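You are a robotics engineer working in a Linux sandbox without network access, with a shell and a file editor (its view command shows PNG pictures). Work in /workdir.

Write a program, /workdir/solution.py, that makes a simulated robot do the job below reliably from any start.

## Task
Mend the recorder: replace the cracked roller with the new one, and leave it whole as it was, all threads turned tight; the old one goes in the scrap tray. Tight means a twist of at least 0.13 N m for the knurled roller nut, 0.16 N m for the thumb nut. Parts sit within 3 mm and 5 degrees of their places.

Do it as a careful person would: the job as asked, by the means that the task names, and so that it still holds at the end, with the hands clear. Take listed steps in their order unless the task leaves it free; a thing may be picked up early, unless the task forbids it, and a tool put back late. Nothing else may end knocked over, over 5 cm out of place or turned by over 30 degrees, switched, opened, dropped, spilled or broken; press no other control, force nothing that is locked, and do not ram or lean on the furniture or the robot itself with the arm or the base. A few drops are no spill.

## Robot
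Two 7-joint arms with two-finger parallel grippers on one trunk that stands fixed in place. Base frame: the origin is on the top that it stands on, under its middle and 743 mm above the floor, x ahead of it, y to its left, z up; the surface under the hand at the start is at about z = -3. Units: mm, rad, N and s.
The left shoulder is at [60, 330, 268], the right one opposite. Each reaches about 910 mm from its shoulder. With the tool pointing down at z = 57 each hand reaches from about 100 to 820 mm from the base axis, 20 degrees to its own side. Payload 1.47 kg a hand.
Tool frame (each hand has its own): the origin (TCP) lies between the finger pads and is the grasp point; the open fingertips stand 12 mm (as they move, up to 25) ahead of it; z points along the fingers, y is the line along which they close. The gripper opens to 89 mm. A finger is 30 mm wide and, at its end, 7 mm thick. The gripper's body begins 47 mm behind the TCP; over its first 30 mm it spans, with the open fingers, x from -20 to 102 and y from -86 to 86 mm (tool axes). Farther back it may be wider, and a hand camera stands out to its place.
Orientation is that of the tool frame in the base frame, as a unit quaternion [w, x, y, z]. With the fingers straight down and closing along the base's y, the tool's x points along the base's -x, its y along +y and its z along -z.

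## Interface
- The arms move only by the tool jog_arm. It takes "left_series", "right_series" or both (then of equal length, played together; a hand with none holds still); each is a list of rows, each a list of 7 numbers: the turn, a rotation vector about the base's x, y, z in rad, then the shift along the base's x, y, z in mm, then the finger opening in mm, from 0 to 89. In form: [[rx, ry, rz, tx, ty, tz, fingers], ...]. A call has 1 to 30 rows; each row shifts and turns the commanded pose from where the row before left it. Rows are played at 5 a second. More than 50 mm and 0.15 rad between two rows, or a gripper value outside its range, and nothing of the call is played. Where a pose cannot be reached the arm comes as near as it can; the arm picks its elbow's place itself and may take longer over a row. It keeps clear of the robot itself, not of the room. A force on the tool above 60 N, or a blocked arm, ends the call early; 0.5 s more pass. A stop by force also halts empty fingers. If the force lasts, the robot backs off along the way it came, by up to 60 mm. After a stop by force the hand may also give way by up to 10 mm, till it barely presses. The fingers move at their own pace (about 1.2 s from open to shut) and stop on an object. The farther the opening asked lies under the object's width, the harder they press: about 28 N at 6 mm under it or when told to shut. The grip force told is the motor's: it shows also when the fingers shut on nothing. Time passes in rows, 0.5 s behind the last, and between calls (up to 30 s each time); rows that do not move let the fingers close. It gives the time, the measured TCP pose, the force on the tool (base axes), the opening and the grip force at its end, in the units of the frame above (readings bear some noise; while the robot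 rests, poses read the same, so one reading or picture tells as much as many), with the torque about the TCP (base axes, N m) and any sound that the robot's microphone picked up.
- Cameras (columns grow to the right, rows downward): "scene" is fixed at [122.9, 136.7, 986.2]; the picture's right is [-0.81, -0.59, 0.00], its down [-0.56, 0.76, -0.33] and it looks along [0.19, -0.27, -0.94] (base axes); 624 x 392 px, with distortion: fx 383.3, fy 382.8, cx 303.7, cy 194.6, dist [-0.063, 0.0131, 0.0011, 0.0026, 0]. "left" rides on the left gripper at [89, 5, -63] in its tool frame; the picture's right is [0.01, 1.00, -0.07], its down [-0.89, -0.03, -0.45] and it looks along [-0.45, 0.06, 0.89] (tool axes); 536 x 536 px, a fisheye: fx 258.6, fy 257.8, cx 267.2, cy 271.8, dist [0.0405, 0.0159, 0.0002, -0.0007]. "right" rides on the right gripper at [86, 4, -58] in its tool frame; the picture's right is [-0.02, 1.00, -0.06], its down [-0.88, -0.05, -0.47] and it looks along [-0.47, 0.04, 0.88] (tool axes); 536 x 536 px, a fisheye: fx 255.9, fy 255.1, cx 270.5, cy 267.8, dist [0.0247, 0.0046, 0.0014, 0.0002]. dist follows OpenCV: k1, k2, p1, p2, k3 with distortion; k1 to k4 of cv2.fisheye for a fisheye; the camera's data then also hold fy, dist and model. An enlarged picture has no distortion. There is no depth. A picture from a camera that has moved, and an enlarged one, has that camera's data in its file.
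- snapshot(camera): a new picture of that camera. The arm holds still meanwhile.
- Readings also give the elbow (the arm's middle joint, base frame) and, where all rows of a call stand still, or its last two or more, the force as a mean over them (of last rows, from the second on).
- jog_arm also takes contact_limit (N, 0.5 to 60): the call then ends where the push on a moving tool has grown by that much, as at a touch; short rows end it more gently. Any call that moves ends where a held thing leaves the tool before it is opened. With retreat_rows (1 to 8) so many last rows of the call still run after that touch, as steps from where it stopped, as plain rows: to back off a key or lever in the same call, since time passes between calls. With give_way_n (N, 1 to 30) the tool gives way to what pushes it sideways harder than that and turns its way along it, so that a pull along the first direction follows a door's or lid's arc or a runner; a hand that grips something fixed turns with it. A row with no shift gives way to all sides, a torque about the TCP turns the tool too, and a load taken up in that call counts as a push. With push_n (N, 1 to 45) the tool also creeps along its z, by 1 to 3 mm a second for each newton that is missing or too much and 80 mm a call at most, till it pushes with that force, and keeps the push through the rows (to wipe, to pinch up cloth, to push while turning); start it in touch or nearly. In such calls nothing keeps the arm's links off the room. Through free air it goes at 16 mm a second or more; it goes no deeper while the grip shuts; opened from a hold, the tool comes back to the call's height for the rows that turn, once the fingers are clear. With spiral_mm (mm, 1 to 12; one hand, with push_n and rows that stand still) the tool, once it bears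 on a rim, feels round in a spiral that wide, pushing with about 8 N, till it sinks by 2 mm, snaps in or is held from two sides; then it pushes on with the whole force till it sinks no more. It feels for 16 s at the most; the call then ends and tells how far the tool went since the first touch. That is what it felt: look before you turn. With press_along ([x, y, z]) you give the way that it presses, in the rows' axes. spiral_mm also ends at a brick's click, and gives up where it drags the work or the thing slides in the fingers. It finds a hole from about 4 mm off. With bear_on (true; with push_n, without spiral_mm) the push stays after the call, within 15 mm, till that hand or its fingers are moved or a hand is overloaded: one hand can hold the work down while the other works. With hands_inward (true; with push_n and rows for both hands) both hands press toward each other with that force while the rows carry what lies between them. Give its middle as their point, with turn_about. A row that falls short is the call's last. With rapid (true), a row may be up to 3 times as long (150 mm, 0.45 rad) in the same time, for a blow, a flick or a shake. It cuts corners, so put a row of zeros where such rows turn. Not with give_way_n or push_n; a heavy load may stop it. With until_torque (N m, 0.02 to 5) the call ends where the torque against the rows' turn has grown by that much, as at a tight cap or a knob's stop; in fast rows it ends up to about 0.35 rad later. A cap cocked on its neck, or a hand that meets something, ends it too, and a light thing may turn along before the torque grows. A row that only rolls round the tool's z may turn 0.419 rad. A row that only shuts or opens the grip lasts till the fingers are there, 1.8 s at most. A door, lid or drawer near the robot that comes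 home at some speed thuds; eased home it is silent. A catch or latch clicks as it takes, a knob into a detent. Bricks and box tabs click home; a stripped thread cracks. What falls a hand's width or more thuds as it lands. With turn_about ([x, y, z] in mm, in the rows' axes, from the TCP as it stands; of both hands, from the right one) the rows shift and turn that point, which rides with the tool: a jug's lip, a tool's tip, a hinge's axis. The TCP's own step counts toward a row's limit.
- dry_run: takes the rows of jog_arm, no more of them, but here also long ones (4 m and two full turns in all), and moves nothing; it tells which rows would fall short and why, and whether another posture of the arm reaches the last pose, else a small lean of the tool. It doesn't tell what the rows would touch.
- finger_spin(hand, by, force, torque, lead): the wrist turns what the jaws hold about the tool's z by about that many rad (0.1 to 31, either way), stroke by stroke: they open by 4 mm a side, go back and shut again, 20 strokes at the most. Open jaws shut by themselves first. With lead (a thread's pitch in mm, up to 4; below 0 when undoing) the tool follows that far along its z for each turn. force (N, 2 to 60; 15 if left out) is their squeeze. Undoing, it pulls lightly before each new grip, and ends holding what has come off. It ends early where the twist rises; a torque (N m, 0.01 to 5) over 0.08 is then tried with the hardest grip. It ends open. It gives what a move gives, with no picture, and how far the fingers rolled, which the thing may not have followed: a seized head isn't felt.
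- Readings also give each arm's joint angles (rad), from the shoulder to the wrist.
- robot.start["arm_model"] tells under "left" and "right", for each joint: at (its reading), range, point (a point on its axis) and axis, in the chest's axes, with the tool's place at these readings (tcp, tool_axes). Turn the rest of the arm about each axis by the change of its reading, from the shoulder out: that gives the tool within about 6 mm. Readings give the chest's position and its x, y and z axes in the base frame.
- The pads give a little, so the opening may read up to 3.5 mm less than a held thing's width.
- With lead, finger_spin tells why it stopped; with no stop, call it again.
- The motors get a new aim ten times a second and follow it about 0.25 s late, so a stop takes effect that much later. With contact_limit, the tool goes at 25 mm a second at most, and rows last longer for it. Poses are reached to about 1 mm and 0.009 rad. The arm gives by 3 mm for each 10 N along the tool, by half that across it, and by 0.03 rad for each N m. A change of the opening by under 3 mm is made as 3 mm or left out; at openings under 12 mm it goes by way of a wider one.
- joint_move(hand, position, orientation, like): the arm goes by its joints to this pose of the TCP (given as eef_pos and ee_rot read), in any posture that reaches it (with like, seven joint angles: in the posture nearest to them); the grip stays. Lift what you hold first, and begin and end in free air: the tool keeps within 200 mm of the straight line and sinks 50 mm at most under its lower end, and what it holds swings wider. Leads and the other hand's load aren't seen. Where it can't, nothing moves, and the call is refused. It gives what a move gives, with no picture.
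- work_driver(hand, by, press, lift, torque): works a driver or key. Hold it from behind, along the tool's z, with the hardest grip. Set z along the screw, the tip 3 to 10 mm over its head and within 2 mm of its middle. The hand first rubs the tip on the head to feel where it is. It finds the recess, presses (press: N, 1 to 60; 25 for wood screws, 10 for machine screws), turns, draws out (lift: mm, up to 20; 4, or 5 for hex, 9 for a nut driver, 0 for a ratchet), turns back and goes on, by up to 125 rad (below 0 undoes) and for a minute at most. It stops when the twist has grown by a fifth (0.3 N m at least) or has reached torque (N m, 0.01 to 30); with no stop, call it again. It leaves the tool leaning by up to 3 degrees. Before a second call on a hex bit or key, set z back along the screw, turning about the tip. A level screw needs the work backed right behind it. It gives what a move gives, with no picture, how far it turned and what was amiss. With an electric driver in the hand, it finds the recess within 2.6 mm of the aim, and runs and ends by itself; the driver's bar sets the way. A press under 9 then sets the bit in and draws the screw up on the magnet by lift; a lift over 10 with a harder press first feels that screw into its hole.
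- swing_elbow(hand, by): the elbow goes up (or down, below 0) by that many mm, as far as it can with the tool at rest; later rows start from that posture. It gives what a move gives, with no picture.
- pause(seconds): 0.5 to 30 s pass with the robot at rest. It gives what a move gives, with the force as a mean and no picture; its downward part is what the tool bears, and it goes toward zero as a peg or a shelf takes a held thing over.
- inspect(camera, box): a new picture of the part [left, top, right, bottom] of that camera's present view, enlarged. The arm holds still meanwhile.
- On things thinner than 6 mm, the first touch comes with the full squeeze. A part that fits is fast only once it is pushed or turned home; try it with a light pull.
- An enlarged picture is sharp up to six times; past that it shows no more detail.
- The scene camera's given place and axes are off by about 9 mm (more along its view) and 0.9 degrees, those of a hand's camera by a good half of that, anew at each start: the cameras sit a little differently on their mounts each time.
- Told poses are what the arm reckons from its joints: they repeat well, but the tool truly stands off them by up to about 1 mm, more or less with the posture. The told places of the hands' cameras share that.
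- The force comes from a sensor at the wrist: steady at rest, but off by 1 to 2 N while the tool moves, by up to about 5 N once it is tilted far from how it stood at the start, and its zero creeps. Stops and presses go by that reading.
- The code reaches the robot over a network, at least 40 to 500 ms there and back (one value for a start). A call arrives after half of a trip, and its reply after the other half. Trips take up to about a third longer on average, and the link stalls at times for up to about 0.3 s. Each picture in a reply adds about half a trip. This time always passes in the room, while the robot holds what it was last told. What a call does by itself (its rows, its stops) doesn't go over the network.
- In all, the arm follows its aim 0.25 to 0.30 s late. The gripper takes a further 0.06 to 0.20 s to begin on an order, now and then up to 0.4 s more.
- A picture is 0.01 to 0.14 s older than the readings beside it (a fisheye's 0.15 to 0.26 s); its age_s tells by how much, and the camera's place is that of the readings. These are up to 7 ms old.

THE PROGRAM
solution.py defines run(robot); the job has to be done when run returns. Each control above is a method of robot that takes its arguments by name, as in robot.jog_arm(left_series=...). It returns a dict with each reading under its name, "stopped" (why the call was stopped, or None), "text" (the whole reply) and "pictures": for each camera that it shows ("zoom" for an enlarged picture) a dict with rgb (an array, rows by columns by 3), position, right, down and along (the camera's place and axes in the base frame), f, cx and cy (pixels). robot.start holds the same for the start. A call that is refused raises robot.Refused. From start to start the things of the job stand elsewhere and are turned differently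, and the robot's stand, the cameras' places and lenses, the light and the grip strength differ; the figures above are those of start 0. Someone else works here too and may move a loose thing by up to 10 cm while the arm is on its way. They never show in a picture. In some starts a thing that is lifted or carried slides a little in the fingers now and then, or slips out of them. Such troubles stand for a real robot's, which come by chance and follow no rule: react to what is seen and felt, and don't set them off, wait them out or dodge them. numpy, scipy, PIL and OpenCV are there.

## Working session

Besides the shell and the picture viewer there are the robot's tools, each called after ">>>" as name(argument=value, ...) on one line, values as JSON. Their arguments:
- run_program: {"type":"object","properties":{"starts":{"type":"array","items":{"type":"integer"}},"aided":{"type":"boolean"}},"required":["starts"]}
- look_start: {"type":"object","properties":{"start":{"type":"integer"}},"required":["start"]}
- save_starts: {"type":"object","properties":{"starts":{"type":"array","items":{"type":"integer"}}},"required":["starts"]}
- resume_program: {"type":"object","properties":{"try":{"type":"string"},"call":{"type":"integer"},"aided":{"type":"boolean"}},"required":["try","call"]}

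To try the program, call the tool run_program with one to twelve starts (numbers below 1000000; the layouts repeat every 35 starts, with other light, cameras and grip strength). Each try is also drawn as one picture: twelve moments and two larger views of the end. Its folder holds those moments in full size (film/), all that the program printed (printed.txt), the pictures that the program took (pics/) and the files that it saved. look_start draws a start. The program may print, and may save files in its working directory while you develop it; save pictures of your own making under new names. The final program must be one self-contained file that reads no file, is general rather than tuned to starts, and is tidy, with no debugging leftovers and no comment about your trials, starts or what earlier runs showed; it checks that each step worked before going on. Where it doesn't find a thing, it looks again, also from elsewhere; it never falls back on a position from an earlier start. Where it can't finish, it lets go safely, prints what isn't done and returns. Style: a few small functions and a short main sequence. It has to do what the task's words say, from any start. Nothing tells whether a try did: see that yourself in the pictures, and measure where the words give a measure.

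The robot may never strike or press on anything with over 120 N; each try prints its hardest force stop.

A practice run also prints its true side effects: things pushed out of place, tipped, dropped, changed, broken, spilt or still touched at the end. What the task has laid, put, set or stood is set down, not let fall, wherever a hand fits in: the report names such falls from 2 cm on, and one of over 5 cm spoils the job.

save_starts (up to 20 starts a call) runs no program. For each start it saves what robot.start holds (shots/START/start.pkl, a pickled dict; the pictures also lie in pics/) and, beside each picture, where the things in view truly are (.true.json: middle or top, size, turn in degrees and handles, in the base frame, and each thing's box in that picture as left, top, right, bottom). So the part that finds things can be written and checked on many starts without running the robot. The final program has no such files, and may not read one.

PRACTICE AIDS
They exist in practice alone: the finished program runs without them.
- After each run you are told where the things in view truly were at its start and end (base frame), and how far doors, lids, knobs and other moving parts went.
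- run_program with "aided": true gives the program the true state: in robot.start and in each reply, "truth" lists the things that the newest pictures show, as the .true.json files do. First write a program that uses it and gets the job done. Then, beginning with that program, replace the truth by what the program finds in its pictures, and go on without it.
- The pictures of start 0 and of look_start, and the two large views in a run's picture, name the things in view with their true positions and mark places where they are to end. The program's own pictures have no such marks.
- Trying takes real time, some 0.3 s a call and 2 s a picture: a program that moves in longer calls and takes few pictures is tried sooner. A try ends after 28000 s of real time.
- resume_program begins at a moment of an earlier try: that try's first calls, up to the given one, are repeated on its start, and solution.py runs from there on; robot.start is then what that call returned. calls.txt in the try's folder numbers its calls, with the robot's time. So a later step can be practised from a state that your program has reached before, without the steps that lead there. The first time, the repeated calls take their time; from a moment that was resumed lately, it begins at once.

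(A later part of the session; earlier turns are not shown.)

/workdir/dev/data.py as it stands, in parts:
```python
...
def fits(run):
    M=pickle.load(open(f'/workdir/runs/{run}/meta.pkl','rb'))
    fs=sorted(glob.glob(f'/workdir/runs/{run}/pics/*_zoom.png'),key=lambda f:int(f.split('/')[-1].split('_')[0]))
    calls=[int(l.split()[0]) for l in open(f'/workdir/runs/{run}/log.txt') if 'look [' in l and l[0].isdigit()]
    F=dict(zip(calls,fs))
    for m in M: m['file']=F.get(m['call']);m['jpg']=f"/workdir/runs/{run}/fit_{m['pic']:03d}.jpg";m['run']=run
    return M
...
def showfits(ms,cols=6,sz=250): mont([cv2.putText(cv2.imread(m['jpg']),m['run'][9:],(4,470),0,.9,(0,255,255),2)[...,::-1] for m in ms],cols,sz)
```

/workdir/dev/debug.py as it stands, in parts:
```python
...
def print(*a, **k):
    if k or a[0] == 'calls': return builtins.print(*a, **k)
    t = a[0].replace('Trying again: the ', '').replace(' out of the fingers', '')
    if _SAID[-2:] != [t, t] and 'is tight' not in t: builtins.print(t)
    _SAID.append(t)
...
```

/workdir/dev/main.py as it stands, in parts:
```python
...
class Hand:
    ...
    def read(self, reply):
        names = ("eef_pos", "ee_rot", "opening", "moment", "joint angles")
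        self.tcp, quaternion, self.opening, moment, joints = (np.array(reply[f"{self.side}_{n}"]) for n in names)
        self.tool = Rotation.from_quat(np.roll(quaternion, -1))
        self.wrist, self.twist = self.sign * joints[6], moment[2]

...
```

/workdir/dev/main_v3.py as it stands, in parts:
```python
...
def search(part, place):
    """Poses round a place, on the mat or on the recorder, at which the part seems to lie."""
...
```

>>> run_program(starts=[1,2,4,8,11,12,13,16,17,22,26,32], aided=true)

```text
start 1: the program ran to its end; ended at 2167 s after 1370 calls; force stops 1, the hardest at 60 N; side effects: reeler nut was dropped, not set down; picture: runs/025_start1/film.png
truly, at the start (base frame, mm): new roller middle [377.0, -108.0, 13.0], turned 46.0 degrees; head cover middle [254.0, 126.0, 112.0], turned -87.0 degrees; thumb nut middle [251.0, 202.0, 134.0], turned -87.0 degrees; thumb nut middle [258.0, 49.0, 134.0], turned -87.0 degrees; scrap tray top [388.0, -189.0, 8.0], turned -166.0 degrees; scrap tray middle [388.0, -189.0, 16.0], turned -166.0 degrees; leaflet middle [590.0, -109.0, 125.0], turned -87.0 degrees; recorder middle [310.0, 128.0, 70.0], turned -87.0 degrees; recorder work board middle [314.0, 128.0, -2.0], turned -87.0 degrees
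truly, at the end (base frame, mm): new roller middle [255.0, 93.0, 89.0], turned -154.0 degrees; nylon washer middle [254.0, 93.0, 101.0], turned -87.0 degrees; head cover middle [312.0, 402.0, 18.0], turned -88.0 degrees; knurled roller nut middle [368.0, 330.0, 10.0], turned -41.0 degrees; thumb nut middle [417.0, 403.0, 11.0], turned 118.0 degrees; thumb nut middle [419.0, 357.0, 11.0], turned 105.0 degrees; cracked roller middle [389.0, -189.0, 17.0], turned -87.0 degrees; scrap tray top [388.0, -189.0, 8.0], turned -166.0 degrees; scrap tray middle [388.0, -189.0, 16.0], turned -166.0 degrees; recorder middle [309.0, 128.0, 70.0], turned -87.0 degrees; recorder work board middle [314.0, 128.0, -2.0], turned -87.0 degrees; music stand desk middle [787.0, -481.0, 254.0], turned to 0.0 degrees (shut 0.0, open 55.0)
truly, parts that move: music stand desk turns from 0 (shut) to 55 (open) degrees: 0 at the start, 0 to 0 on the way, 0 at the end; snare drum third tension screw turns from 0 (shut) to 360 (open) degrees: -0 at the start, -0 to -0 on the way, -0 at the end; snare drum second tension screw turns from 0 (shut) to 360 (open) degrees: -0 at the start, -0 to -0 on the way, -0 at the end; snare drum fourth tension screw turns from 0 (shut) to 360 (open) degrees: -0 at the start, -0 to -0 on the way, -0 at the end; microphone stand boom turns from 0 (shut) to 50 (open) degrees: -0 at the start, -0 to -0 on the way, -0 at the end; snare drum first tension screw turns from 0 (shut) to 360 (open) degrees: -0 at the start, -0 to -0 on the way, -0 at the end
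left thumb nut slipped.
left thumb nut had to be turned over.
left thumb nut had to be turned over.
head cover slipped.
head cover had to be turned over.
fingers cannot get down beside the head cover.
roller nut slipped.
fingers cannot get down beside the roller nut.
left hand did not get to [369. 331.  48.].
left hand did not get to [369. 330.  47.].
left hand did not get to [368. 331.  40.].
left hand did not get to [368. 330.  48.].
fingers cannot get down beside the roller nut.
left hand did not get to [368. 330.  47.].
fingers missed the roller nut.
roller nut was not found.
fingers missed the roller nut.
The recorder is not mended: the roller nut was not found. Not done: right thumb nut, left thumb nut, head cover, roller nut.
calls 1370 t 2167.1 real 3897

start 2: the program ran to its end; ended at 1407 s after 1005 calls; force stops 0; side effects: none; picture: runs/025_start2/film.png
truly, at the start (base frame, mm): new roller middle [374.0, -147.0, 18.0], turned -171.0 degrees; head cover middle [306.0, 98.0, 107.0], turned -97.0 degrees; thumb nut middle [314.0, 167.0, 127.0], turned -97.0 degrees; thumb nut middle [298.0, 29.0, 127.0], turned -97.0 degrees; scrap tray top [426.0, -200.0, 13.0], turned -113.0 degrees; recorder middle [356.0, 92.0, 69.0], turned -97.0 degrees; scrap tray middle [426.0, -200.0, 20.0], turned -113.0 degrees; recorder work board middle [361.0, 91.0, 4.0], turned -97.0 degrees; leaflet middle [595.0, -187.0, 131.0], turned -97.0 degrees
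truly, at the end (base frame, mm): new roller middle [335.0, 24.0, 89.0], turned -105.0 degrees; nylon washer middle [501.0, 399.0, 12.0], turned -96.0 degrees; head cover middle [398.0, 338.0, 23.0], turned -97.0 degrees; knurled roller nut middle [496.0, 359.0, 15.0], turned -74.0 degrees; thumb nut middle [491.0, 319.0, 16.0], turned -178.0 degrees; thumb nut middle [487.0, 282.0, 16.0], turned -30.0 degrees; cracked roller middle [426.0, -200.0, 22.0], turned -17.0 degrees; scrap tray top [426.0, -200.0, 13.0], turned -113.0 degrees; scrap tray middle [426.0, -200.0, 20.0], turned -113.0 degrees; leaflet middle [595.0, -187.0, 131.0], turned -97.0 degrees; music stand desk middle [729.0, -585.0, 260.0], turned to 0.0 degrees (shut 0.0, open 55.0); recorder middle [356.0, 91.0, 69.0], turned -97.0 degrees
truly, parts that move: music stand desk turns from 0 (shut) to 55 (open) degrees: 0 at the start, 0 to 0 on the way, 0 at the end; snare drum second tension screw turns from 0 (shut) to 360 (open) degrees: -0 at the start, -0 to -0 on the way, -0 at the end; snare drum third tension screw turns from 0 (shut) to 360 (open) degrees: -0 at the start, -0 to -0 on the way, -0 at the end; microphone stand boom turns from 0 (shut) to 50 (open) degrees: -0 at the start, -0 to -0 on the way, -0 at the end
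head cover slipped.
head cover slipped.
new roller slipped.
fingers cannot get down beside the new roller.
fingers missed the new roller.
fingers cannot get down beside the new roller.
fingers cannot get down beside the new roller.
fingers missed the new roller.
The recorder is not mended: the fingers cannot get down beside the new roller. Not done: right thumb nut, left thumb nut, head cover, roller nut, washer, new roller.
calls 1005 t 1406.9 real 2654

start 4: the program ran to its end; ended at 1270 s after 771 calls; force stops 0; side effects: reeler nut was dropped, not set down; picture: runs/025_start4/film.png
truly, at the start (base frame, mm): new roller middle [383.0, -87.0, 16.0], turned -36.0 degrees; head cover middle [266.0, 135.0, 107.0], turned -82.0 degrees; thumb nut middle [256.0, 205.0, 127.0], turned -82.0 degrees; thumb nut middle [276.0, 65.0, 127.0], turned -82.0 degrees; scrap tray top [471.0, -134.0, 12.0], turned 90.0 degrees; leaflet middle [619.0, -66.0, 129.0], turned -82.0 degrees; scrap tray middle [471.0, -134.0, 19.0], turned 90.0 degrees; recorder middle [317.0, 142.0, 68.0], turned -82.0 degrees; recorder work board middle [321.0, 143.0, 2.0], turned -82.0 degrees; microphone stand boom middle [872.0, 68.0, 321.0], turned to -0.0 degrees (shut 0.0, open 50.0)
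truly, at the end (base frame, mm): new roller middle [270.0, 106.0, 85.0], turned -126.0 degrees; nylon washer middle [270.0, 106.0, 96.0], turned -66.0 degrees; head cover middle [294.0, 390.0, 21.0], turned -82.0 degrees; knurled roller nut middle [381.0, 385.0, 13.0], turned 174.0 degrees; thumb nut middle [392.0, 403.0, 14.0], turned 102.0 degrees; thumb nut middle [396.0, 362.0, 14.0], turned 180.0 degrees; cracked roller middle [472.0, -134.0, 20.0], turned 8.0 degrees; scrap tray top [471.0, -134.0, 12.0], turned 90.0 degrees; recorder middle [316.0, 142.0, 68.0], turned -82.0 degrees; recorder work board middle [321.0, 143.0, 2.0], turned -82.0 degrees; scrap tray middle [471.0, -134.0, 19.0], turned 90.0 degrees
truly, parts that move: microphone stand boom turns from 0 (shut) to 50 (open) degrees: -0 at the start, -0 to -0 on the way, -0 at the end; snare drum third tension screw turns from 0 (shut) to 360 (open) degrees: -0 at the start, -0 to -0 on the way, -0 at the end; snare drum second tension screw turns from 0 (shut) to 360 (open) degrees: -0 at the start, -0 to -0 on the way, -0 at the end; snare drum fourth tension screw turns from 0 (shut) to 360 (open) degrees: -0 at the start, -0 to -0 on the way, -0 at the end; music stand desk turns from 0 (shut) to 55 (open) degrees: 0 at the start, 0 to 0 on the way, 0 at the end
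left thumb nut slipped.
washer slipped.
left hand did not get to [365. 327.  40.].
roller nut slipped.
fingers cannot get down beside the roller nut.
fingers cannot get down beside the roller nut.
The recorder is not mended: the fingers missed the roller nut. Not done: right thumb nut, left thumb nut, head cover, roller nut.
calls 771 t 1270.2 real 2108

start 8: the program ran to its end; ended at 1572 s after 745 calls; force stops 0; side effects: none; picture: runs/025_start8/film.png
truly, at the start (base frame, mm): new roller middle [422.0, -81.0, 21.0], turned -118.0 degrees; head cover middle [285.0, 125.0, 121.0], turned -78.0 degrees; thumb nut middle [269.0, 201.0, 142.0], turned -78.0 degrees; thumb nut middle [302.0, 49.0, 142.0], turned -78.0 degrees; scrap tray top [427.0, -171.0, 15.0], turned -75.0 degrees; recorder middle [340.0, 137.0, 78.0], turned -78.0 degrees; scrap tray middle [427.0, -171.0, 23.0], turned -75.0 degrees; recorder work board middle [345.0, 138.0, 5.0], turned -78.0 degrees; leaflet middle [657.0, -49.0, 132.0], turned -78.0 degrees
truly, at the end (base frame, mm): nylon washer middle [292.0, 94.0, 109.0], turned -64.0 degrees; head cover middle [286.0, 126.0, 121.0], turned -78.0 degrees; thumb nut middle [269.0, 201.0, 142.0], turned -2.0 degrees; thumb nut middle [303.0, 50.0, 142.0], turned -171.0 degrees; cracked roller middle [429.0, -171.0, 25.0], turned -157.0 degrees; scrap tray top [428.0, -171.0, 15.0], turned -75.0 degrees; recorder middle [340.0, 138.0, 78.0], turned -78.0 degrees; scrap tray middle [428.0, -171.0, 23.0], turned -75.0 degrees; recorder work board middle [345.0, 138.0, 5.0], turned -78.0 degrees
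truly, parts that move: snare drum third tension screw turns from 0 (shut) to 360 (open) degrees: -0 at the start, -0 to -0 on the way, -0 at the end; snare drum second tension screw turns from 0 (shut) to 360 (open) degrees: -0 at the start, -0 to -0 on the way, -0 at the end; microphone stand boom clamp turns from 0 (shut) to 180 (open) degrees: 106.1 at the start, 106.1 to 106.1 on the way, 106.1 at the end; snare drum fourth tension screw turns from 0 (shut) to 360 (open) degrees: -0 at the start, -0 to -0 on the way, -0 at the end
right thumb nut slipped.
head cover slipped.
new roller slipped.
roller nut missed its pin.
The recorder is mended.
calls 745 t 1571.3 real 2996

start 11: the program ran to its end; ended at 1354 s after 820 calls; force stops 0; side effects: none; picture: runs/025_start11/film.png
truly, at the start (base frame, mm): new roller middle [324.0, -165.0, 18.0], turned 77.0 degrees; head cover middle [226.0, 75.0, 114.0], turned -90.0 degrees; thumb nut middle [226.0, 149.0, 135.0], turned -90.0 degrees; thumb nut middle [226.0, 0.0, 135.0], turned -90.0 degrees; scrap tray top [290.0, -259.0, 13.0], turned 121.0 degrees; recorder middle [280.0, 74.0, 73.0], turned -90.0 degrees; leaflet middle [549.0, -176.0, 130.0], turned -90.0 degrees; scrap tray middle [290.0, -259.0, 19.0], turned 121.0 degrees; recorder work board middle [285.0, 74.0, 3.0], turned -90.0 degrees
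truly, at the end (base frame, mm): head cover middle [225.0, 75.0, 114.0], turned -90.0 degrees; thumb nut middle [225.0, 150.0, 135.0], turned 37.0 degrees; thumb nut middle [225.0, 1.0, 135.0], turned 92.0 degrees; cracked roller middle [289.0, -262.0, 22.0], turned -140.0 degrees; scrap tray top [290.0, -259.0, 13.0], turned 121.0 degrees; scrap tray middle [290.0, -259.0, 19.0], turned 121.0 degrees; leaflet middle [549.0, -176.0, 130.0], turned -90.0 degrees; music stand desk middle [728.0, -556.0, 259.0], turned to 0.0 degrees (shut 0.0, open 55.0); recorder middle [279.0, 75.0, 73.0], turned -90.0 degrees
truly, parts that move: music stand desk turns from 0 (shut) to 55 (open) degrees: 0 at the start, 0 to 0 on the way, 0 at the end; snare drum third tension screw turns from 0 (shut) to 360 (open) degrees: -0 at the start, -0 to -0 on the way, -0 at the end; snare drum second tension screw turns from 0 (shut) to 360 (open) degrees: -0 at the start, -0 to -0 on the way, -0 at the end; snare drum fourth tension screw turns from 0 (shut) to 360 (open) degrees: -0 at the start, -0 to -0 on the way, -0 at the end
head cover slipped.
left thumb nut slipped.
The recorder is mended.
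calls 820 t 1354.2 real 3046

start 12: the program ran to its end; ended at 2465 s after 1649 calls; force stops 0; side effects: none; picture: runs/025_start12/film.png
truly, at the start (base frame, mm): new roller middle [428.0, -115.0, 18.0], turned 15.0 degrees; head cover middle [285.0, 102.0, 104.0], turned -77.0 degrees; thumb nut middle [270.0, 167.0, 123.0], turned -77.0 degrees; thumb nut middle [301.0, 37.0, 123.0], turned -77.0 degrees; scrap tray top [505.0, -137.0, 14.0], turned 103.0 degrees; scrap tray middle [505.0, -137.0, 21.0], turned 103.0 degrees; recorder middle [332.0, 113.0, 67.0], turned -77.0 degrees; leaflet middle [652.0, -67.0, 132.0], turned -77.0 degrees; recorder work board middle [336.0, 114.0, 5.0], turned -77.0 degrees
truly, at the end (base frame, mm): new roller middle [428.0, -115.0, 18.0], turned 15.0 degrees; nylon washer middle [291.0, 75.0, 94.0], turned -77.0 degrees; head cover middle [308.0, 147.0, 97.0], turned -75.0 degrees; knurled roller nut middle [292.0, 75.0, 102.0], turned -76.0 degrees; thumb nut middle [379.0, 365.0, 17.0], turned 27.0 degrees; thumb nut middle [388.0, 329.0, 17.0], turned 132.0 degrees; cracked roller middle [291.0, 75.0, 84.0], turned -77.0 degrees; scrap tray top [505.0, -137.0, 14.0], turned 103.0 degrees; recorder middle [332.0, 113.0, 67.0], turned -76.0 degrees; scrap tray middle [505.0, -137.0, 21.0], turned 103.0 degrees
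truly, parts that move: snare drum third tension screw turns from 0 (shut) to 360 (open) degrees: -0 at the start, -0 to -0 on the way, -0 at the end; snare drum second tension screw turns from 0 (shut) to 360 (open) degrees: -0 at the start, -0 to -0 on the way, -0 at the end; microphone stand boom clamp turns from 0 (shut) to 180 (open) degrees: 22.9 at the start, 22.9 to 22.9 on the way, 22.9 at the end; microphone stand boom turns from 0 (shut) to 50 (open) degrees: -0 at the start, -0 to -0 on the way, -0 at the end; snare drum fourth tension screw turns from 0 (shut) to 360 (open) degrees: -0 at the start, -0 to -0 on the way, -0 at the end
head cover slipped.
fingers cannot get down beside the head cover.
left hand did not get to [255. 168.  89.].
left hand did not get to [260. 159. 121.].
left hand did not get to [257. 165.  94.].
left hand did not get to [259. 161. 113.].
left hand did not get to [257. 167.  95.].
left hand did not get to [402. 125.  92.].
left hand did not get to [402. 126.  92.].
fingers missed the head cover.
left hand did not get to [402. 125.  93.].
The recorder is not mended: the fingers cannot get down beside the head cover. Not done: right thumb nut, left thumb nut, head cover, roller nut, washer, cracked roller, new roller.
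calls 1649 t 2464.5 real 5658

start 13: the program ran to its end; ended at 2064 s after 1357 calls; force stops 0; side effects: none; picture: runs/025_start13/film.png
truly, at the start (base frame, mm): new roller middle [398.0, -175.0, 14.0], turned -68.0 degrees; head cover middle [285.0, 64.0, 105.0], turned -85.0 degrees; thumb nut middle [278.0, 135.0, 125.0], turned -85.0 degrees; thumb nut middle [292.0, -6.0, 125.0], turned -85.0 degrees; scrap tray top [471.0, -224.0, 9.0], turned 80.0 degrees; recorder middle [336.0, 69.0, 66.0], turned -85.0 degrees; recorder work board middle [341.0, 70.0, 0.0], turned -85.0 degrees; scrap tray middle [471.0, -224.0, 16.0], turned 80.0 degrees; leaflet middle [628.0, -154.0, 127.0], turned -85.0 degrees
truly, at the end (base frame, mm): new roller middle [398.0, -175.0, 14.0], turned -68.0 degrees; nylon washer middle [287.0, 35.0, 94.0], turned -85.0 degrees; head cover middle [326.0, 126.0, 90.0], turned -78.0 degrees; knurled roller nut middle [287.0, 35.0, 102.0], turned -85.0 degrees; thumb nut middle [422.0, 324.0, 12.0], turned 151.0 degrees; thumb nut middle [426.0, 284.0, 12.0], turned 178.0 degrees; cracked roller middle [287.0, 35.0, 83.0], turned -85.0 degrees; scrap tray top [471.0, -224.0, 9.0], turned 80.0 degrees; scrap tray middle [471.0, -224.0, 16.0], turned 80.0 degrees; leaflet middle [628.0, -154.0, 127.0], turned -85.0 degrees; recorder middle [335.0, 69.0, 66.0], turned -85.0 degrees
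truly, parts that move: snare drum second tension screw turns from 0 (shut) to 360 (open) degrees: -0 at the start, -0 to -0 on the way, -0 at the end; snare drum third tension screw turns from 0 (shut) to 360 (open) degrees: -0 at the start, -0 to -0 on the way, -0 at the end; microphone stand boom clamp turns from 0 (shut) to 180 (open) degrees: 56.9 at the start, 56.9 to 56.9 on the way, 56.9 at the end; microphone stand boom turns from 0 (shut) to 50 (open) degrees: -0 at the start, -0 to -0 on the way, -0 at the end
head cover slipped.
fingers cannot get down beside the head cover.
left hand did not get to [319. 133. 131.].
fingers cannot get down beside the head cover.
fingers cannot get down beside the head cover.
left hand did not get to [265. 153. 112.].
left hand did not get to [317. 139. 113.].
left hand did not get to [444.   4.  87.].
fingers cannot get down beside the head cover.
left hand did not get to [446.  -1.  65.].
The recorder is not mended: the left hand did not get to [317. 139. 112.]. Not done: right thumb nut, left thumb nut, head cover, roller nut, washer, cracked roller, new roller.
calls 1357 t 2063.5 real 4641

start 16: the program ran to its end; ended at 3392 s after 2211 calls; force stops 0; side effects: none; picture: runs/025_start16/film.png
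truly, at the start (base frame, mm): new roller middle [351.0, -250.0, 11.0], turned 50.0 degrees; head cover middle [301.0, 28.0, 110.0], turned -95.0 degrees; thumb nut middle [307.0, 104.0, 131.0], turned -95.0 degrees; thumb nut middle [294.0, -48.0, 131.0], turned -95.0 degrees; scrap tray top [439.0, -308.0, 6.0], turned 99.0 degrees; scrap tray middle [439.0, -308.0, 13.0], turned 99.0 degrees; leaflet middle [603.0, -249.0, 123.0], turned -95.0 degrees; recorder middle [356.0, 23.0, 67.0], turned -95.0 degrees; recorder work board middle [361.0, 23.0, -4.0], turned -95.0 degrees
truly, at the end (base frame, mm): new roller middle [297.0, -5.0, 86.0], turned -20.0 degrees; nylon washer middle [298.0, -5.0, 98.0], turned -95.0 degrees; head cover middle [395.0, 313.0, 16.0], turned -95.0 degrees; knurled roller nut middle [298.0, -5.0, 107.0], turned 134.0 degrees; thumb nut middle [504.0, 377.0, 9.0], turned -80.0 degrees; thumb nut middle [494.0, 235.0, 9.0], turned -8.0 degrees; cracked roller middle [442.0, -310.0, 15.0], turned -15.0 degrees; scrap tray top [439.0, -308.0, 6.0], turned 99.0 degrees; scrap tray middle [439.0, -308.0, 13.0], turned 99.0 degrees; leaflet middle [603.0, -249.0, 123.0], turned -95.0 degrees; snare drum second tension screw middle [380.0, 586.0, -46.0], turned to -0.0 degrees (shut 0.0, open 360.0)
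truly, parts that move: snare drum second tension screw turns from 0 (shut) to 360 (open) degrees: -0 at the start, -0 to -0 on the way, -0 at the end; snare drum third tension screw turns from 0 (shut) to 360 (open) degrees: -0 at the start, -0 to -0 on the way, -0 at the end; snare drum fourth tension screw turns from 0 (shut) to 360 (open) degrees: -0 at the start, -0 to -0 on the way, -0 at the end; microphone stand boom clamp turns from 0 (shut) to 180 (open) degrees: 39.9 at the start, 39.9 to 39.9 on the way, 39.9 at the end; microphone stand boom turns from 0 (shut) to 50 (open) degrees: -0 at the start, -0 to -0 on the way, -0 at the end; snare drum first tension screw turns from 0 (shut) to 360 (open) degrees: -0 at the start, -0 to -0 on the way, -0 at the end; music stand desk turns from 0 (shut) to 55 (open) degrees: 0 at the start, 0 to 0 on the way, 0 at the end
left thumb nut slipped.
head cover slipped.
head cover had to be turned over.
fingers cannot get down beside the head cover.
Trying again: something lies where the washer should go.
head cover slipped.
head cover had to be turned over.
fingers cannot get down beside the head cover.
fingers cannot get down beside the head cover.
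head cover was not found.
head cover was not found.
The recorder is not mended: the head cover was not found. Not done: right thumb nut, left thumb nut, head cover.
calls 2211 t 3392.1 real 6458

start 17: the program ran to its end; ended at 2857 s after 1542 calls; force stops 0; side effects: none; picture: runs/025_start17/film.png
truly, at the start (base frame, mm): new roller middle [422.0, -102.0, 10.0], turned -74.0 degrees; head cover middle [317.0, 123.0, 97.0], turned -84.0 degrees; thumb nut middle [310.0, 189.0, 115.0], turned -84.0 degrees; thumb nut middle [324.0, 56.0, 115.0], turned -84.0 degrees; scrap tray top [500.0, -157.0, 6.0], turned 97.0 degrees; recorder middle [365.0, 128.0, 59.0], turned -84.0 degrees; recorder work board middle [370.0, 128.0, -4.0], turned -84.0 degrees; scrap tray middle [500.0, -157.0, 12.0], turned 97.0 degrees; leaflet middle [659.0, -93.0, 123.0], turned -84.0 degrees
truly, at the end (base frame, mm): new roller middle [422.0, -102.0, 10.0], turned -74.0 degrees; nylon washer middle [320.0, 95.0, 87.0], turned -84.0 degrees; head cover middle [399.0, 339.0, 51.0], turned -120.0 degrees; knurled roller nut middle [320.0, 95.0, 94.0], turned -84.0 degrees; thumb nut middle [448.0, 333.0, 8.0], turned 41.0 degrees; cracked roller middle [320.0, 95.0, 76.0], turned -84.0 degrees; scrap tray top [500.0, -157.0, 6.0], turned 97.0 degrees; recorder middle [365.0, 128.0, 59.0], turned -84.0 degrees; scrap tray middle [500.0, -157.0, 12.0], turned 97.0 degrees; recorder work board middle [370.0, 128.0, -4.0], turned -84.0 degrees
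truly, parts that move: snare drum third tension screw turns from 0 (shut) to 360 (open) degrees: -0 at the start, -0 to -0 on the way, -0 at the end; snare drum second tension screw turns from 0 (shut) to 360 (open) degrees: -0 at the start, -0 to -0 on the way, -0 at the end; microphone stand boom clamp turns from 0 (shut) to 180 (open) degrees: 148.1 at the start, 148.1 to 148.1 on the way, 148.1 at the end; microphone stand boom turns from 0 (shut) to 50 (open) degrees: -0 at the start, -0 to -0 on the way, -0 at the end; snare drum fourth tension screw turns from 0 (shut) to 360 (open) degrees: -0 at the start, -0 to -0 on the way, -0 at the end
head cover slipped.
fingers cannot get down beside the head cover.
fingers cannot get down beside the head cover.
left hand did not get to [255. 179.  81.].
head cover was not found.
left hand did not get to [253. 181.  75.].
left hand did not get to [404. 326.  67.].
fingers missed the head cover.
left hand did not get to [401. 327.  72.].
The recorder is not mended: the head cover was not found. Not done: right thumb nut, left thumb nut, head cover, roller nut, washer, cracked roller, new roller.
calls 1542 t 2857.2 real 5958

start 22: the program ran to its end; ended at 1595 s after 964 calls; force stops 0; side effects: none; picture: runs/025_start22/film.png
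truly, at the start (base frame, mm): new roller middle [333.0, -247.0, 18.0], turned 141.0 degrees; head cover middle [273.0, 22.0, 110.0], turned -95.0 degrees; thumb nut middle [279.0, 94.0, 130.0], turned -95.0 degrees; thumb nut middle [267.0, -49.0, 130.0], turned -95.0 degrees; scrap tray top [404.0, -283.0, 14.0], turned 95.0 degrees; recorder middle [325.0, 18.0, 71.0], turned -95.0 degrees; leaflet middle [571.0, -255.0, 130.0], turned -95.0 degrees; recorder work board middle [329.0, 18.0, 3.0], turned -95.0 degrees; scrap tray middle [404.0, -283.0, 21.0], turned 95.0 degrees
truly, at the end (base frame, mm): new roller middle [271.0, -8.0, 88.0], turned -140.0 degrees; nylon washer middle [270.0, -8.0, 99.0], turned -95.0 degrees; head cover middle [274.0, 21.0, 110.0], turned -95.0 degrees; knurled roller nut middle [270.0, -8.0, 108.0], turned -67.0 degrees; thumb nut middle [279.0, 93.0, 130.0], turned -176.0 degrees; thumb nut middle [267.0, -50.0, 130.0], turned -84.0 degrees; cracked roller middle [405.0, -284.0, 22.0], turned -5.0 degrees; scrap tray top [404.0, -283.0, 14.0], turned 95.0 degrees; scrap tray middle [404.0, -283.0, 21.0], turned 95.0 degrees; leaflet middle [571.0, -255.0, 130.0], turned -95.0 degrees; music stand desk middle [717.0, -649.0, 259.0], turned to 0.0 degrees (shut 0.0, open 55.0)
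truly, parts that move: music stand desk turns from 0 (shut) to 55 (open) degrees: 0 at the start, 0 to 0 on the way, 0 at the end; snare drum second tension screw turns from 0 (shut) to 360 (open) degrees: -0 at the start, -0 to -0 on the way, -0 at the end; snare drum third tension screw turns from 0 (shut) to 360 (open) degrees: -0 at the start, -0 to -0 on the way, -0 at the end; snare drum fourth tension screw turns from 0 (shut) to 360 (open) degrees: -0 at the start, -0 to -0 on the way, -0 at the end
left thumb nut slipped.
left thumb nut had to be turned over.
left thumb nut had to be turned over.
head cover slipped.
left hand did not get to [361. 267.  77.].
Trying again: something lies where the head cover should go.
roller nut slipped.
head cover sticks.
head cover slipped.
head cover had to be turned over.
The recorder is mended.
calls 964 t 1595.4 real 3126

start 26: the program ran to its end; ended at 3621 s after 2249 calls; force stops 0; side effects: none; picture: runs/025_start26/film.png
truly, at the start (base frame, mm): new roller middle [336.0, -260.0, 20.0], turned 144.0 degrees; head cover middle [306.0, -23.0, 115.0], turned -104.0 degrees; thumb nut middle [324.0, 49.0, 136.0], turned -104.0 degrees; thumb nut middle [288.0, -95.0, 136.0], turned -104.0 degrees; scrap tray top [381.0, -348.0, 15.0], turned 75.0 degrees; recorder middle [358.0, -36.0, 74.0], turned -104.0 degrees; leaflet middle [559.0, -344.0, 132.0], turned -104.0 degrees; recorder work board middle [363.0, -37.0, 5.0], turned -104.0 degrees; scrap tray middle [381.0, -348.0, 22.0], turned 75.0 degrees
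truly, at the end (base frame, mm): new roller middle [336.0, -260.0, 20.0], turned 144.0 degrees; nylon washer middle [299.0, -53.0, 104.0], turned -104.0 degrees; head cover middle [369.0, 22.0, 102.0], turned -109.0 degrees; knurled roller nut middle [299.0, -53.0, 113.0], turned -104.0 degrees; thumb nut middle [532.0, 187.0, 18.0], turned 81.0 degrees; cracked roller middle [298.0, -53.0, 93.0], turned -104.0 degrees; scrap tray top [381.0, -348.0, 15.0], turned 75.0 degrees; scrap tray middle [381.0, -348.0, 22.0], turned 75.0 degrees; leaflet middle [559.0, -344.0, 132.0], turned -104.0 degrees; recorder middle [358.0, -36.0, 74.0], turned -104.0 degrees; recorder work board middle [363.0, -37.0, 5.0], turned -104.0 degrees
truly, parts that move: snare drum second tension screw turns from 0 (shut) to 360 (open) degrees: -0 at the start, -0 to -0 on the way, -0 at the end; snare drum third tension screw turns from 0 (shut) to 360 (open) degrees: -0 at the start, -0 to -0 on the way, -0 at the end; microphone stand boom turns from 0 (shut) to 50 (open) degrees: -0 at the start, -0 to -0 on the way, -0 at the end
right thumb nut slipped.
fingers cannot get down beside the right thumb nut.
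head cover slipped.
fingers cannot get down beside the head cover.
fingers cannot get down beside the head cover.
left hand did not get to [264.  77.  89.].
left hand did not get to [264.  77.  90.].
left hand did not get to [264.  76.  89.].
left hand did not get to [265.  77.  89.].
left hand did not get to [264.  76.  90.].
left hand did not get to [ 151. -298.  179.].
fingers missed the right thumb nut.
left hand did not get to [298. -45. 106.].
fingers missed the right thumb nut.
left hand did not get to [ 151. -299.  179.].
left hand did not get to [ 162. -268.  250.].
left hand did not get to [ 162. -268.  250.].
The recorder is not mended: the left hand did not get to [ 162. -268.  250.]. Not done: right thumb nut, left thumb nut, head cover, roller nut, washer, cracked roller, new roller.
calls 2249 t 3620.5 real 7523

start 32: the program ran to its end; ended at 1625 s after 815 calls; force stops 0; side effects: none; picture: runs/025_start32/film.png
truly, at the start (base frame, mm): new roller middle [355.0, -182.0, 19.0], turned 163.0 degrees; head cover middle [295.0, 65.0, 110.0], turned -97.0 degrees; thumb nut middle [303.0, 135.0, 130.0], turned -97.0 degrees; thumb nut middle [286.0, -6.0, 130.0], turned -97.0 degrees; scrap tray top [418.0, -251.0, 14.0], turned 93.0 degrees; recorder middle [345.0, 59.0, 71.0], turned -97.0 degrees; leaflet middle [583.0, -222.0, 132.0], turned -97.0 degrees; scrap tray middle [418.0, -251.0, 21.0], turned 93.0 degrees; recorder work board middle [350.0, 58.0, 5.0], turned -97.0 degrees
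truly, at the end (base frame, mm): new roller middle [290.0, 34.0, 88.0], turned 73.0 degrees; nylon washer middle [290.0, 34.0, 99.0], turned -47.0 degrees; head cover middle [294.0, 62.0, 110.0], turned -97.0 degrees; knurled roller nut middle [290.0, 34.0, 107.0], turned 37.0 degrees; thumb nut middle [302.0, 134.0, 130.0], turned -97.0 degrees; thumb nut middle [285.0, -7.0, 130.0], turned -103.0 degrees; cracked roller middle [418.0, -253.0, 22.0], turned -7.0 degrees; scrap tray top [418.0, -251.0, 14.0], turned 93.0 degrees; scrap tray middle [418.0, -251.0, 21.0], turned 93.0 degrees; leaflet middle [583.0, -222.0, 132.0], turned -97.0 degrees; music stand desk middle [716.0, -620.0, 261.0], turned to 0.0 degrees (shut 0.0, open 55.0); snare drum second tension screw middle [388.0, 620.0, -37.0], turned to -0.0 degrees (shut 0.0, open 360.0)
truly, parts that move: music stand desk turns from 0 (shut) to 55 (open) degrees: 0 at the start, 0 to 0 on the way, 0 at the end; snare drum second tension screw turns from 0 (shut) to 360 (open) degrees: -0 at the start, -0 to -0 on the way, -0 at the end; snare drum third tension screw turns from 0 (shut) to 360 (open) degrees: -0 at the start, -0 to -0 on the way, -0 at the end; snare drum fourth tension screw turns from 0 (shut) to 360 (open) degrees: -0 at the start, -0 to -0 on the way, -0 at the end
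head cover slipped.
washer slipped.
head cover slipped.
head cover had to be turned over.
The recorder is mended.
calls 815 t 1625.1 real 3054
```

```bash
cd /workdir/dev && cat > nat2.py <<'E'
import glob,re,sys,numpy as np
np.set_printoptions(precision=0,suppress=True,linewidth=200)
tot=0;car=0
for d in sorted(glob.glob('/workdir/runs/0[1-9]*/log.txt')):
    run=d.split('/')[-2]
    if int(run[:3])<int(sys.argv[1]): continue
    L=open(d).read().split('\n');cal=[l for l in L if l.startswith('CAL left')]
    if not cal: continue
    rp=np.array(re.findall(r'\[([^\]]*)\]',cal[0])[-1].split(),float);k=float(cal[0].split()[-1]);c,s=np.cos(rp[3]),np.sin(rp[3])
    to=lambda p:(np.array(p)-rp[:3])@np.array([[c,-s,0],[s,c,0],[0,0,1]])/k
    pos=lambda l:to(eval(re.search(r'\[.*?\]',l).group()))
    car+=sum('pick_up>feel' in l for l in L)
    for i,l in enumerate(L):
        if l.startswith('TROUBLE') and 'slipped' in l:
            calls=[j for j in range(max(i-60,0),i) if ' op ' in L[j]]
            if any('DROP' in x for x in L[calls[-2]:i]) or L[calls[-1]].split()[3]=='grip': continue
            g=[j for j in calls if 'grasp>grip' in L[j]][-1];name=l.split('the ')[1].split(' slip')[0]
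            key=name.replace('left ','').replace('right ','')
            T=[x for x in L[i:i+25] if 'TRUE' in x and key in x][:1]
            a,b=L[calls[-2]],L[calls[-1]];t0=float(L[g].split()[1]);tot+=1
            print(run[:3],run[9:],name[-10:],b.split()[3].replace('>steer','').replace('>travel>move','')[-24:],'t%.0f-%.0f'%(float(a.split()[1])-t0,float(b.split()[1])-t0),pos(a),pos(b),'->',*[(str(pos(t)),t.split('tilt ')[1].split()[0]) for t in T])
print(tot,car)
E
python3 nat2.py 18 | tr -d "'." | sed 's/  */ /g; s/\[ /[/g'
```

```text
018 2 ked roller scrap>set_down>hover t4-5 [0 -32 188] [91 -183 187] -> ([31 -201 9], 0)
019 13 washer put_on t3-6 [162 335 173] [7 -14 172] -> ([29 34 69], 0)
019 14 thumb nut take_off>set_down>hover t2-3 [10 86 171] [14 91 171] -> ([0 97 72], 180)
019 4 thumb nut take_off>set_down>hover t1-2 [144 240 34] [143 240 172] -> ([200 254 7], 180)
020 21 head cover put_on t1-3 [86 275 34] [86 275 169] -> ([100 281 14], 0)
020 23 thumb nut take_off>set_down>hover t8-11 [2 -73 169] [81 71 169] -> ([-0 72 122], 0)
020 27 head cover _off>set_down>touch>feel t12-14 [86 277 72] [87 276 54] -> ([85 276 14], 0)
020 31 ked roller scrap>set_down>hover t4-5 [0 -31 174] [40 -100 174] -> ([15 -52 78], 10)
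020 31 thumb nut put_on t1-3 [160 215 35] [160 215 173] -> ([159 221 8], 0)
023 23 thumb nut travel>move t3-4 [163 211 168] [160 207 169] ->
023 31 thumb nut travel>move t1-3 [164 255 35] [164 254 175] ->
023 9 thumb nut take_off>set_down>hover t8-11 [-1 73 171] [162 249 171] -> ([124 284 6], 180)
023 9 thumb nut ake_off>pick_up>tip_over t3-6 [125 291 172] [152 311 171] -> ([137 301 6], 180)
024 14 thumb nut take_off>set_down>hover t8-10 [0 73 171] [107 190 171] -> ([551 477 -752], 180)
024 14 head cover _off>set_down>touch>feel t8-10 [79 276 72] [79 277 52] -> ([91 273 14], 0)
024 14 head cover >take_off>set_down>hover t3-6 [79 277 171] [79 277 126] -> ([78 274 14], 0)
024 4 thumb nut take_off>set_down>hover t7-9 [1 -72 172] [64 37 173] -> ([37 -10 73], 180)
025 2 head cover ff>pick_up>tip_over>feel t7-11 [65 286 148] [65 286 111] -> ([65 285 14], 0)
025 8 thumb nut take_off>set_down>hover t8-13 [-1 -72 169] [166 211 169] -> ([290 178 -4], 0)
19 726
```

```bash
cd /workdir/runs && grep -B2 "cover sticks" 02[45]_start22/log.txt | cut -c1-200; grep -E " op " 025_start1/log.txt | grep -iE "over|exceed|60 N|blocked" | grep -v "as much as" | grep -i "stopped" | head -3 | cut -c1-280; grep -E "TRUE head cover|TROUBLE" 025_start16/log.txt | cut -c1-100 | head -22; cd ../dev; cat > c9.py <<'E'
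from data import *
M=[m for m in fits('025_start16') if m['part']=='head cover' and m['where'].startswith('put_on')]
L=open('/workdir/runs/025_start16/log.txt').read().split('\n');c=int([l for l in L if 'tip_over' in l][-1].split()[0])
M=[m for m in M if m['call']>c]
showfits(M[:10]+[m for m in M if 'look_closely' in m['where']][:6],8,190)
E
python3 c9.py
```

```text
024_start22/log.txt-438 751.2 l put_on>pick_up>feel [373.6, 284.6, 40.3] tl [1 1] j7 1.541 op 53.7 F [0.2, -0.3, -0.4] Mz -0.01 stopped in row 1 (left hand): the force on the tool changed by as much a
024_start22/log.txt-439 752.2 l put_on>pick_up>release>grip [373.6, 284.5, 40.2] tl [1 1] j7 1.541 op 68.0 F [0.1, -0.2, -0.2] Mz 0.0
024_start22/log.txt:TROUBLE the head cover sticks
--
025_start22/log.txt-678 1115.9 l put_on>pick_up>feel [363.1, 292.5, 39.5] tl [0 0] j7 1.552 op 53.7 F [-0.3, -0.6, 0.6] Mz 0.01 stopped in row 1 (left hand): the force on the tool changed by as much a
025_start22/log.txt-679 1117.5 l put_on>pick_up>release>grip [363.0, 292.5, 39.5] tl [-1 -1] j7 1.548 op 68.0 F [-0.6, -0.1, -0.7] Mz 0.0
025_start22/log.txt:TROUBLE the head cover sticks
684 1222.7 l put_on>pick_up>seize>straddle>touch>feel [368.2, 329.9, 50.4] tl [ 1 -1] j7 1.644 op 28.8 F [0.5, 0.0, 1.7] Mz -0.01 stops so far: 1, the hardest at 60 N stopped in row 3 (left hand): the force on the tool passed its limit at 60 N (the readings are from after the 
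      TRUE head cover [301.0, 28.0, 110.0] yaw -95.0 tilt 0 [95.0, 124.0]
TROUBLE the left thumb nut slipped out of the fingers
      TRUE head cover [300.0, 28.0, 110.0] yaw -95.0 tilt 0 [95.0, 124.0]
      TRUE head cover [481.0, 227.0, 63.0] yaw -95.0 tilt 149 [2.0, 124.0]
TROUBLE the head cover slipped out of the fingers
TROUBLE the head cover had to be turned over
      TRUE head cover [394.0, 292.0, 16.0] yaw -94.0 tilt 180 [2.0, 30.0]
TROUBLE the fingers cannot get down beside the head cover
      TRUE head cover [394.0, 293.0, 16.0] yaw -95.0 tilt 180 [2.0, 30.0]
TROUBLE something lies where the washer should go
      TRUE head cover [388.0, 267.0, 52.0] yaw -92.0 tilt 156 [2.0, 102.0]
TROUBLE the head cover slipped out of the fingers
TROUBLE the head cover had to be turned over
      TRUE head cover [395.0, 313.0, 16.0] yaw -95.0 tilt 180 [2.0, 30.0]
TROUBLE the fingers cannot get down beside the head cover
TROUBLE the fingers cannot get down beside the head cover
TROUBLE the fingers cannot get down beside the head cover
TROUBLE the head cover was not found
TROUBLE the head cover was not found
TROUBLE the head cover was not found
TROUBLE the head cover was not found
TROUBLE the head cover was not found
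```

View /workdir/dev/m.png

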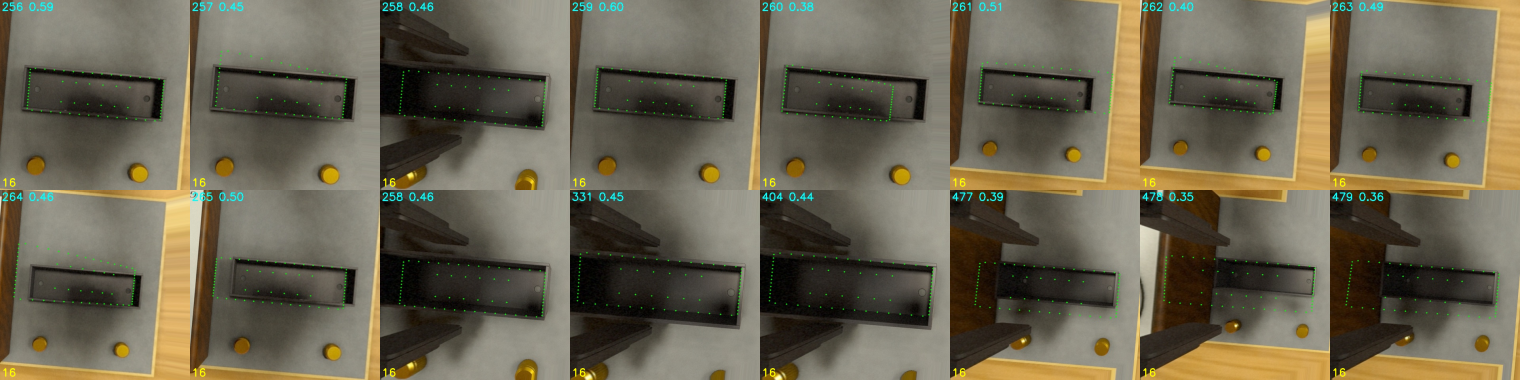

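```bash
cd /workdir/dev && cp main.py main_v6.py && cp main.py ../solution.py && cat > c13.py <<'E'
from data import *
import re
np.set_printoptions(precision=0,suppress=True,linewidth=200)
ms=[]
for d in sorted(glob.glob('/workdir/runs/0[12]*/meta.pkl')):
    run=d.split('/')[-2]
    if int(run[:3])<18: continue
    L=open(f'/workdir/runs/{run}/log.txt').read().split('\n');cal=[l for l in L if l.startswith('CAL left')]
    rp=np.array(re.findall(r'\[([^\]]*)\]',cal[0])[-1].split(),float);k=float(cal[0].split()[-1]);c,s=np.cos(rp[3]),np.sin(rp[3])
    to=lambda p:(np.array(p)-rp[:3])@np.array([[c,-s,0],[s,c,0],[0,0,1]])/k
    seen=set()
    for m in fits(run):
        if 'look_closely' not in m['where']: continue
        for t in m['truth']:
            if t['name'].split()[-1] in ('nut','washer','roller') and np.linalg.norm(np.array(t['centre'][:2])-m['pose'][:2])<5:
                q=to(t['centre'])
                if np.hypot(q[0]-112,abs(q[1])-81)<65 and q[2]>70 and tuple(t['centre']) not in seen:
                    seen.add(tuple(t['centre']));ms.append(m);print(run[:3],run[9:],t['name'][:7],q,'r%.0f'%np.hypot(q[0]-112,abs(q[1])-81),'tilt',t['tilt'],'%.2f'%m['score'],end=' | ')
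showfits(ms[:24],8,190)
E
python3 c13.py
```

```text
019 14 thumb n [82. 73. 86.] r31 tilt 0 0.80 | 023 0 thumb n [74. 56. 85.] r46 tilt 0 0.80 | 023 11 thumb n [77. 59. 87.] r42 tilt 0 0.80 | 023 11 thumb n [104. 109.  87.] r29 tilt 0 0.85 | 023 15 thumb n [107. 114.  86.] r33 tilt 0 0.64 | 023 15 nylon w [ 63. 109.  82.] r56 tilt 0 0.70 | 023 19 thumb n [107. 111.  86.] r31 tilt 0 0.85 | 023 26 thumb n [77. 92. 86.] r37 tilt 0 0.76 | 023 31 thumb n [ 98. 104.  86.] r27 tilt 0 0.79 | 023 31 thumb n [101. 114.  86.] r35 tilt 0 0.85 | 023 33 thumb n [93. 95. 86.] r23 tilt 0 0.76 | 023 33 knurled [56. 95. 85.] r58 tilt 0 0.78 | 023 5 thumb n [111. 118.  86.] r37 tilt 0 0.87 | 023 6 thumb n [77. 99. 85.] r39 tilt 0 0.80 | 023 9 thumb n [88. 82. 86.] r24 tilt 0 0.75 | 023 9 knurled [56. 81. 85.] r56 tilt 0 0.77 | 024 0 thumb n [77. 61. 85.] r41 tilt 0 0.80 | 024 10 nylon w [59. 99. 82.] r56 tilt 0 0.74 | 025 22 knurled [ 82. 131.  85.] r59 tilt 0 0.73 | 
```

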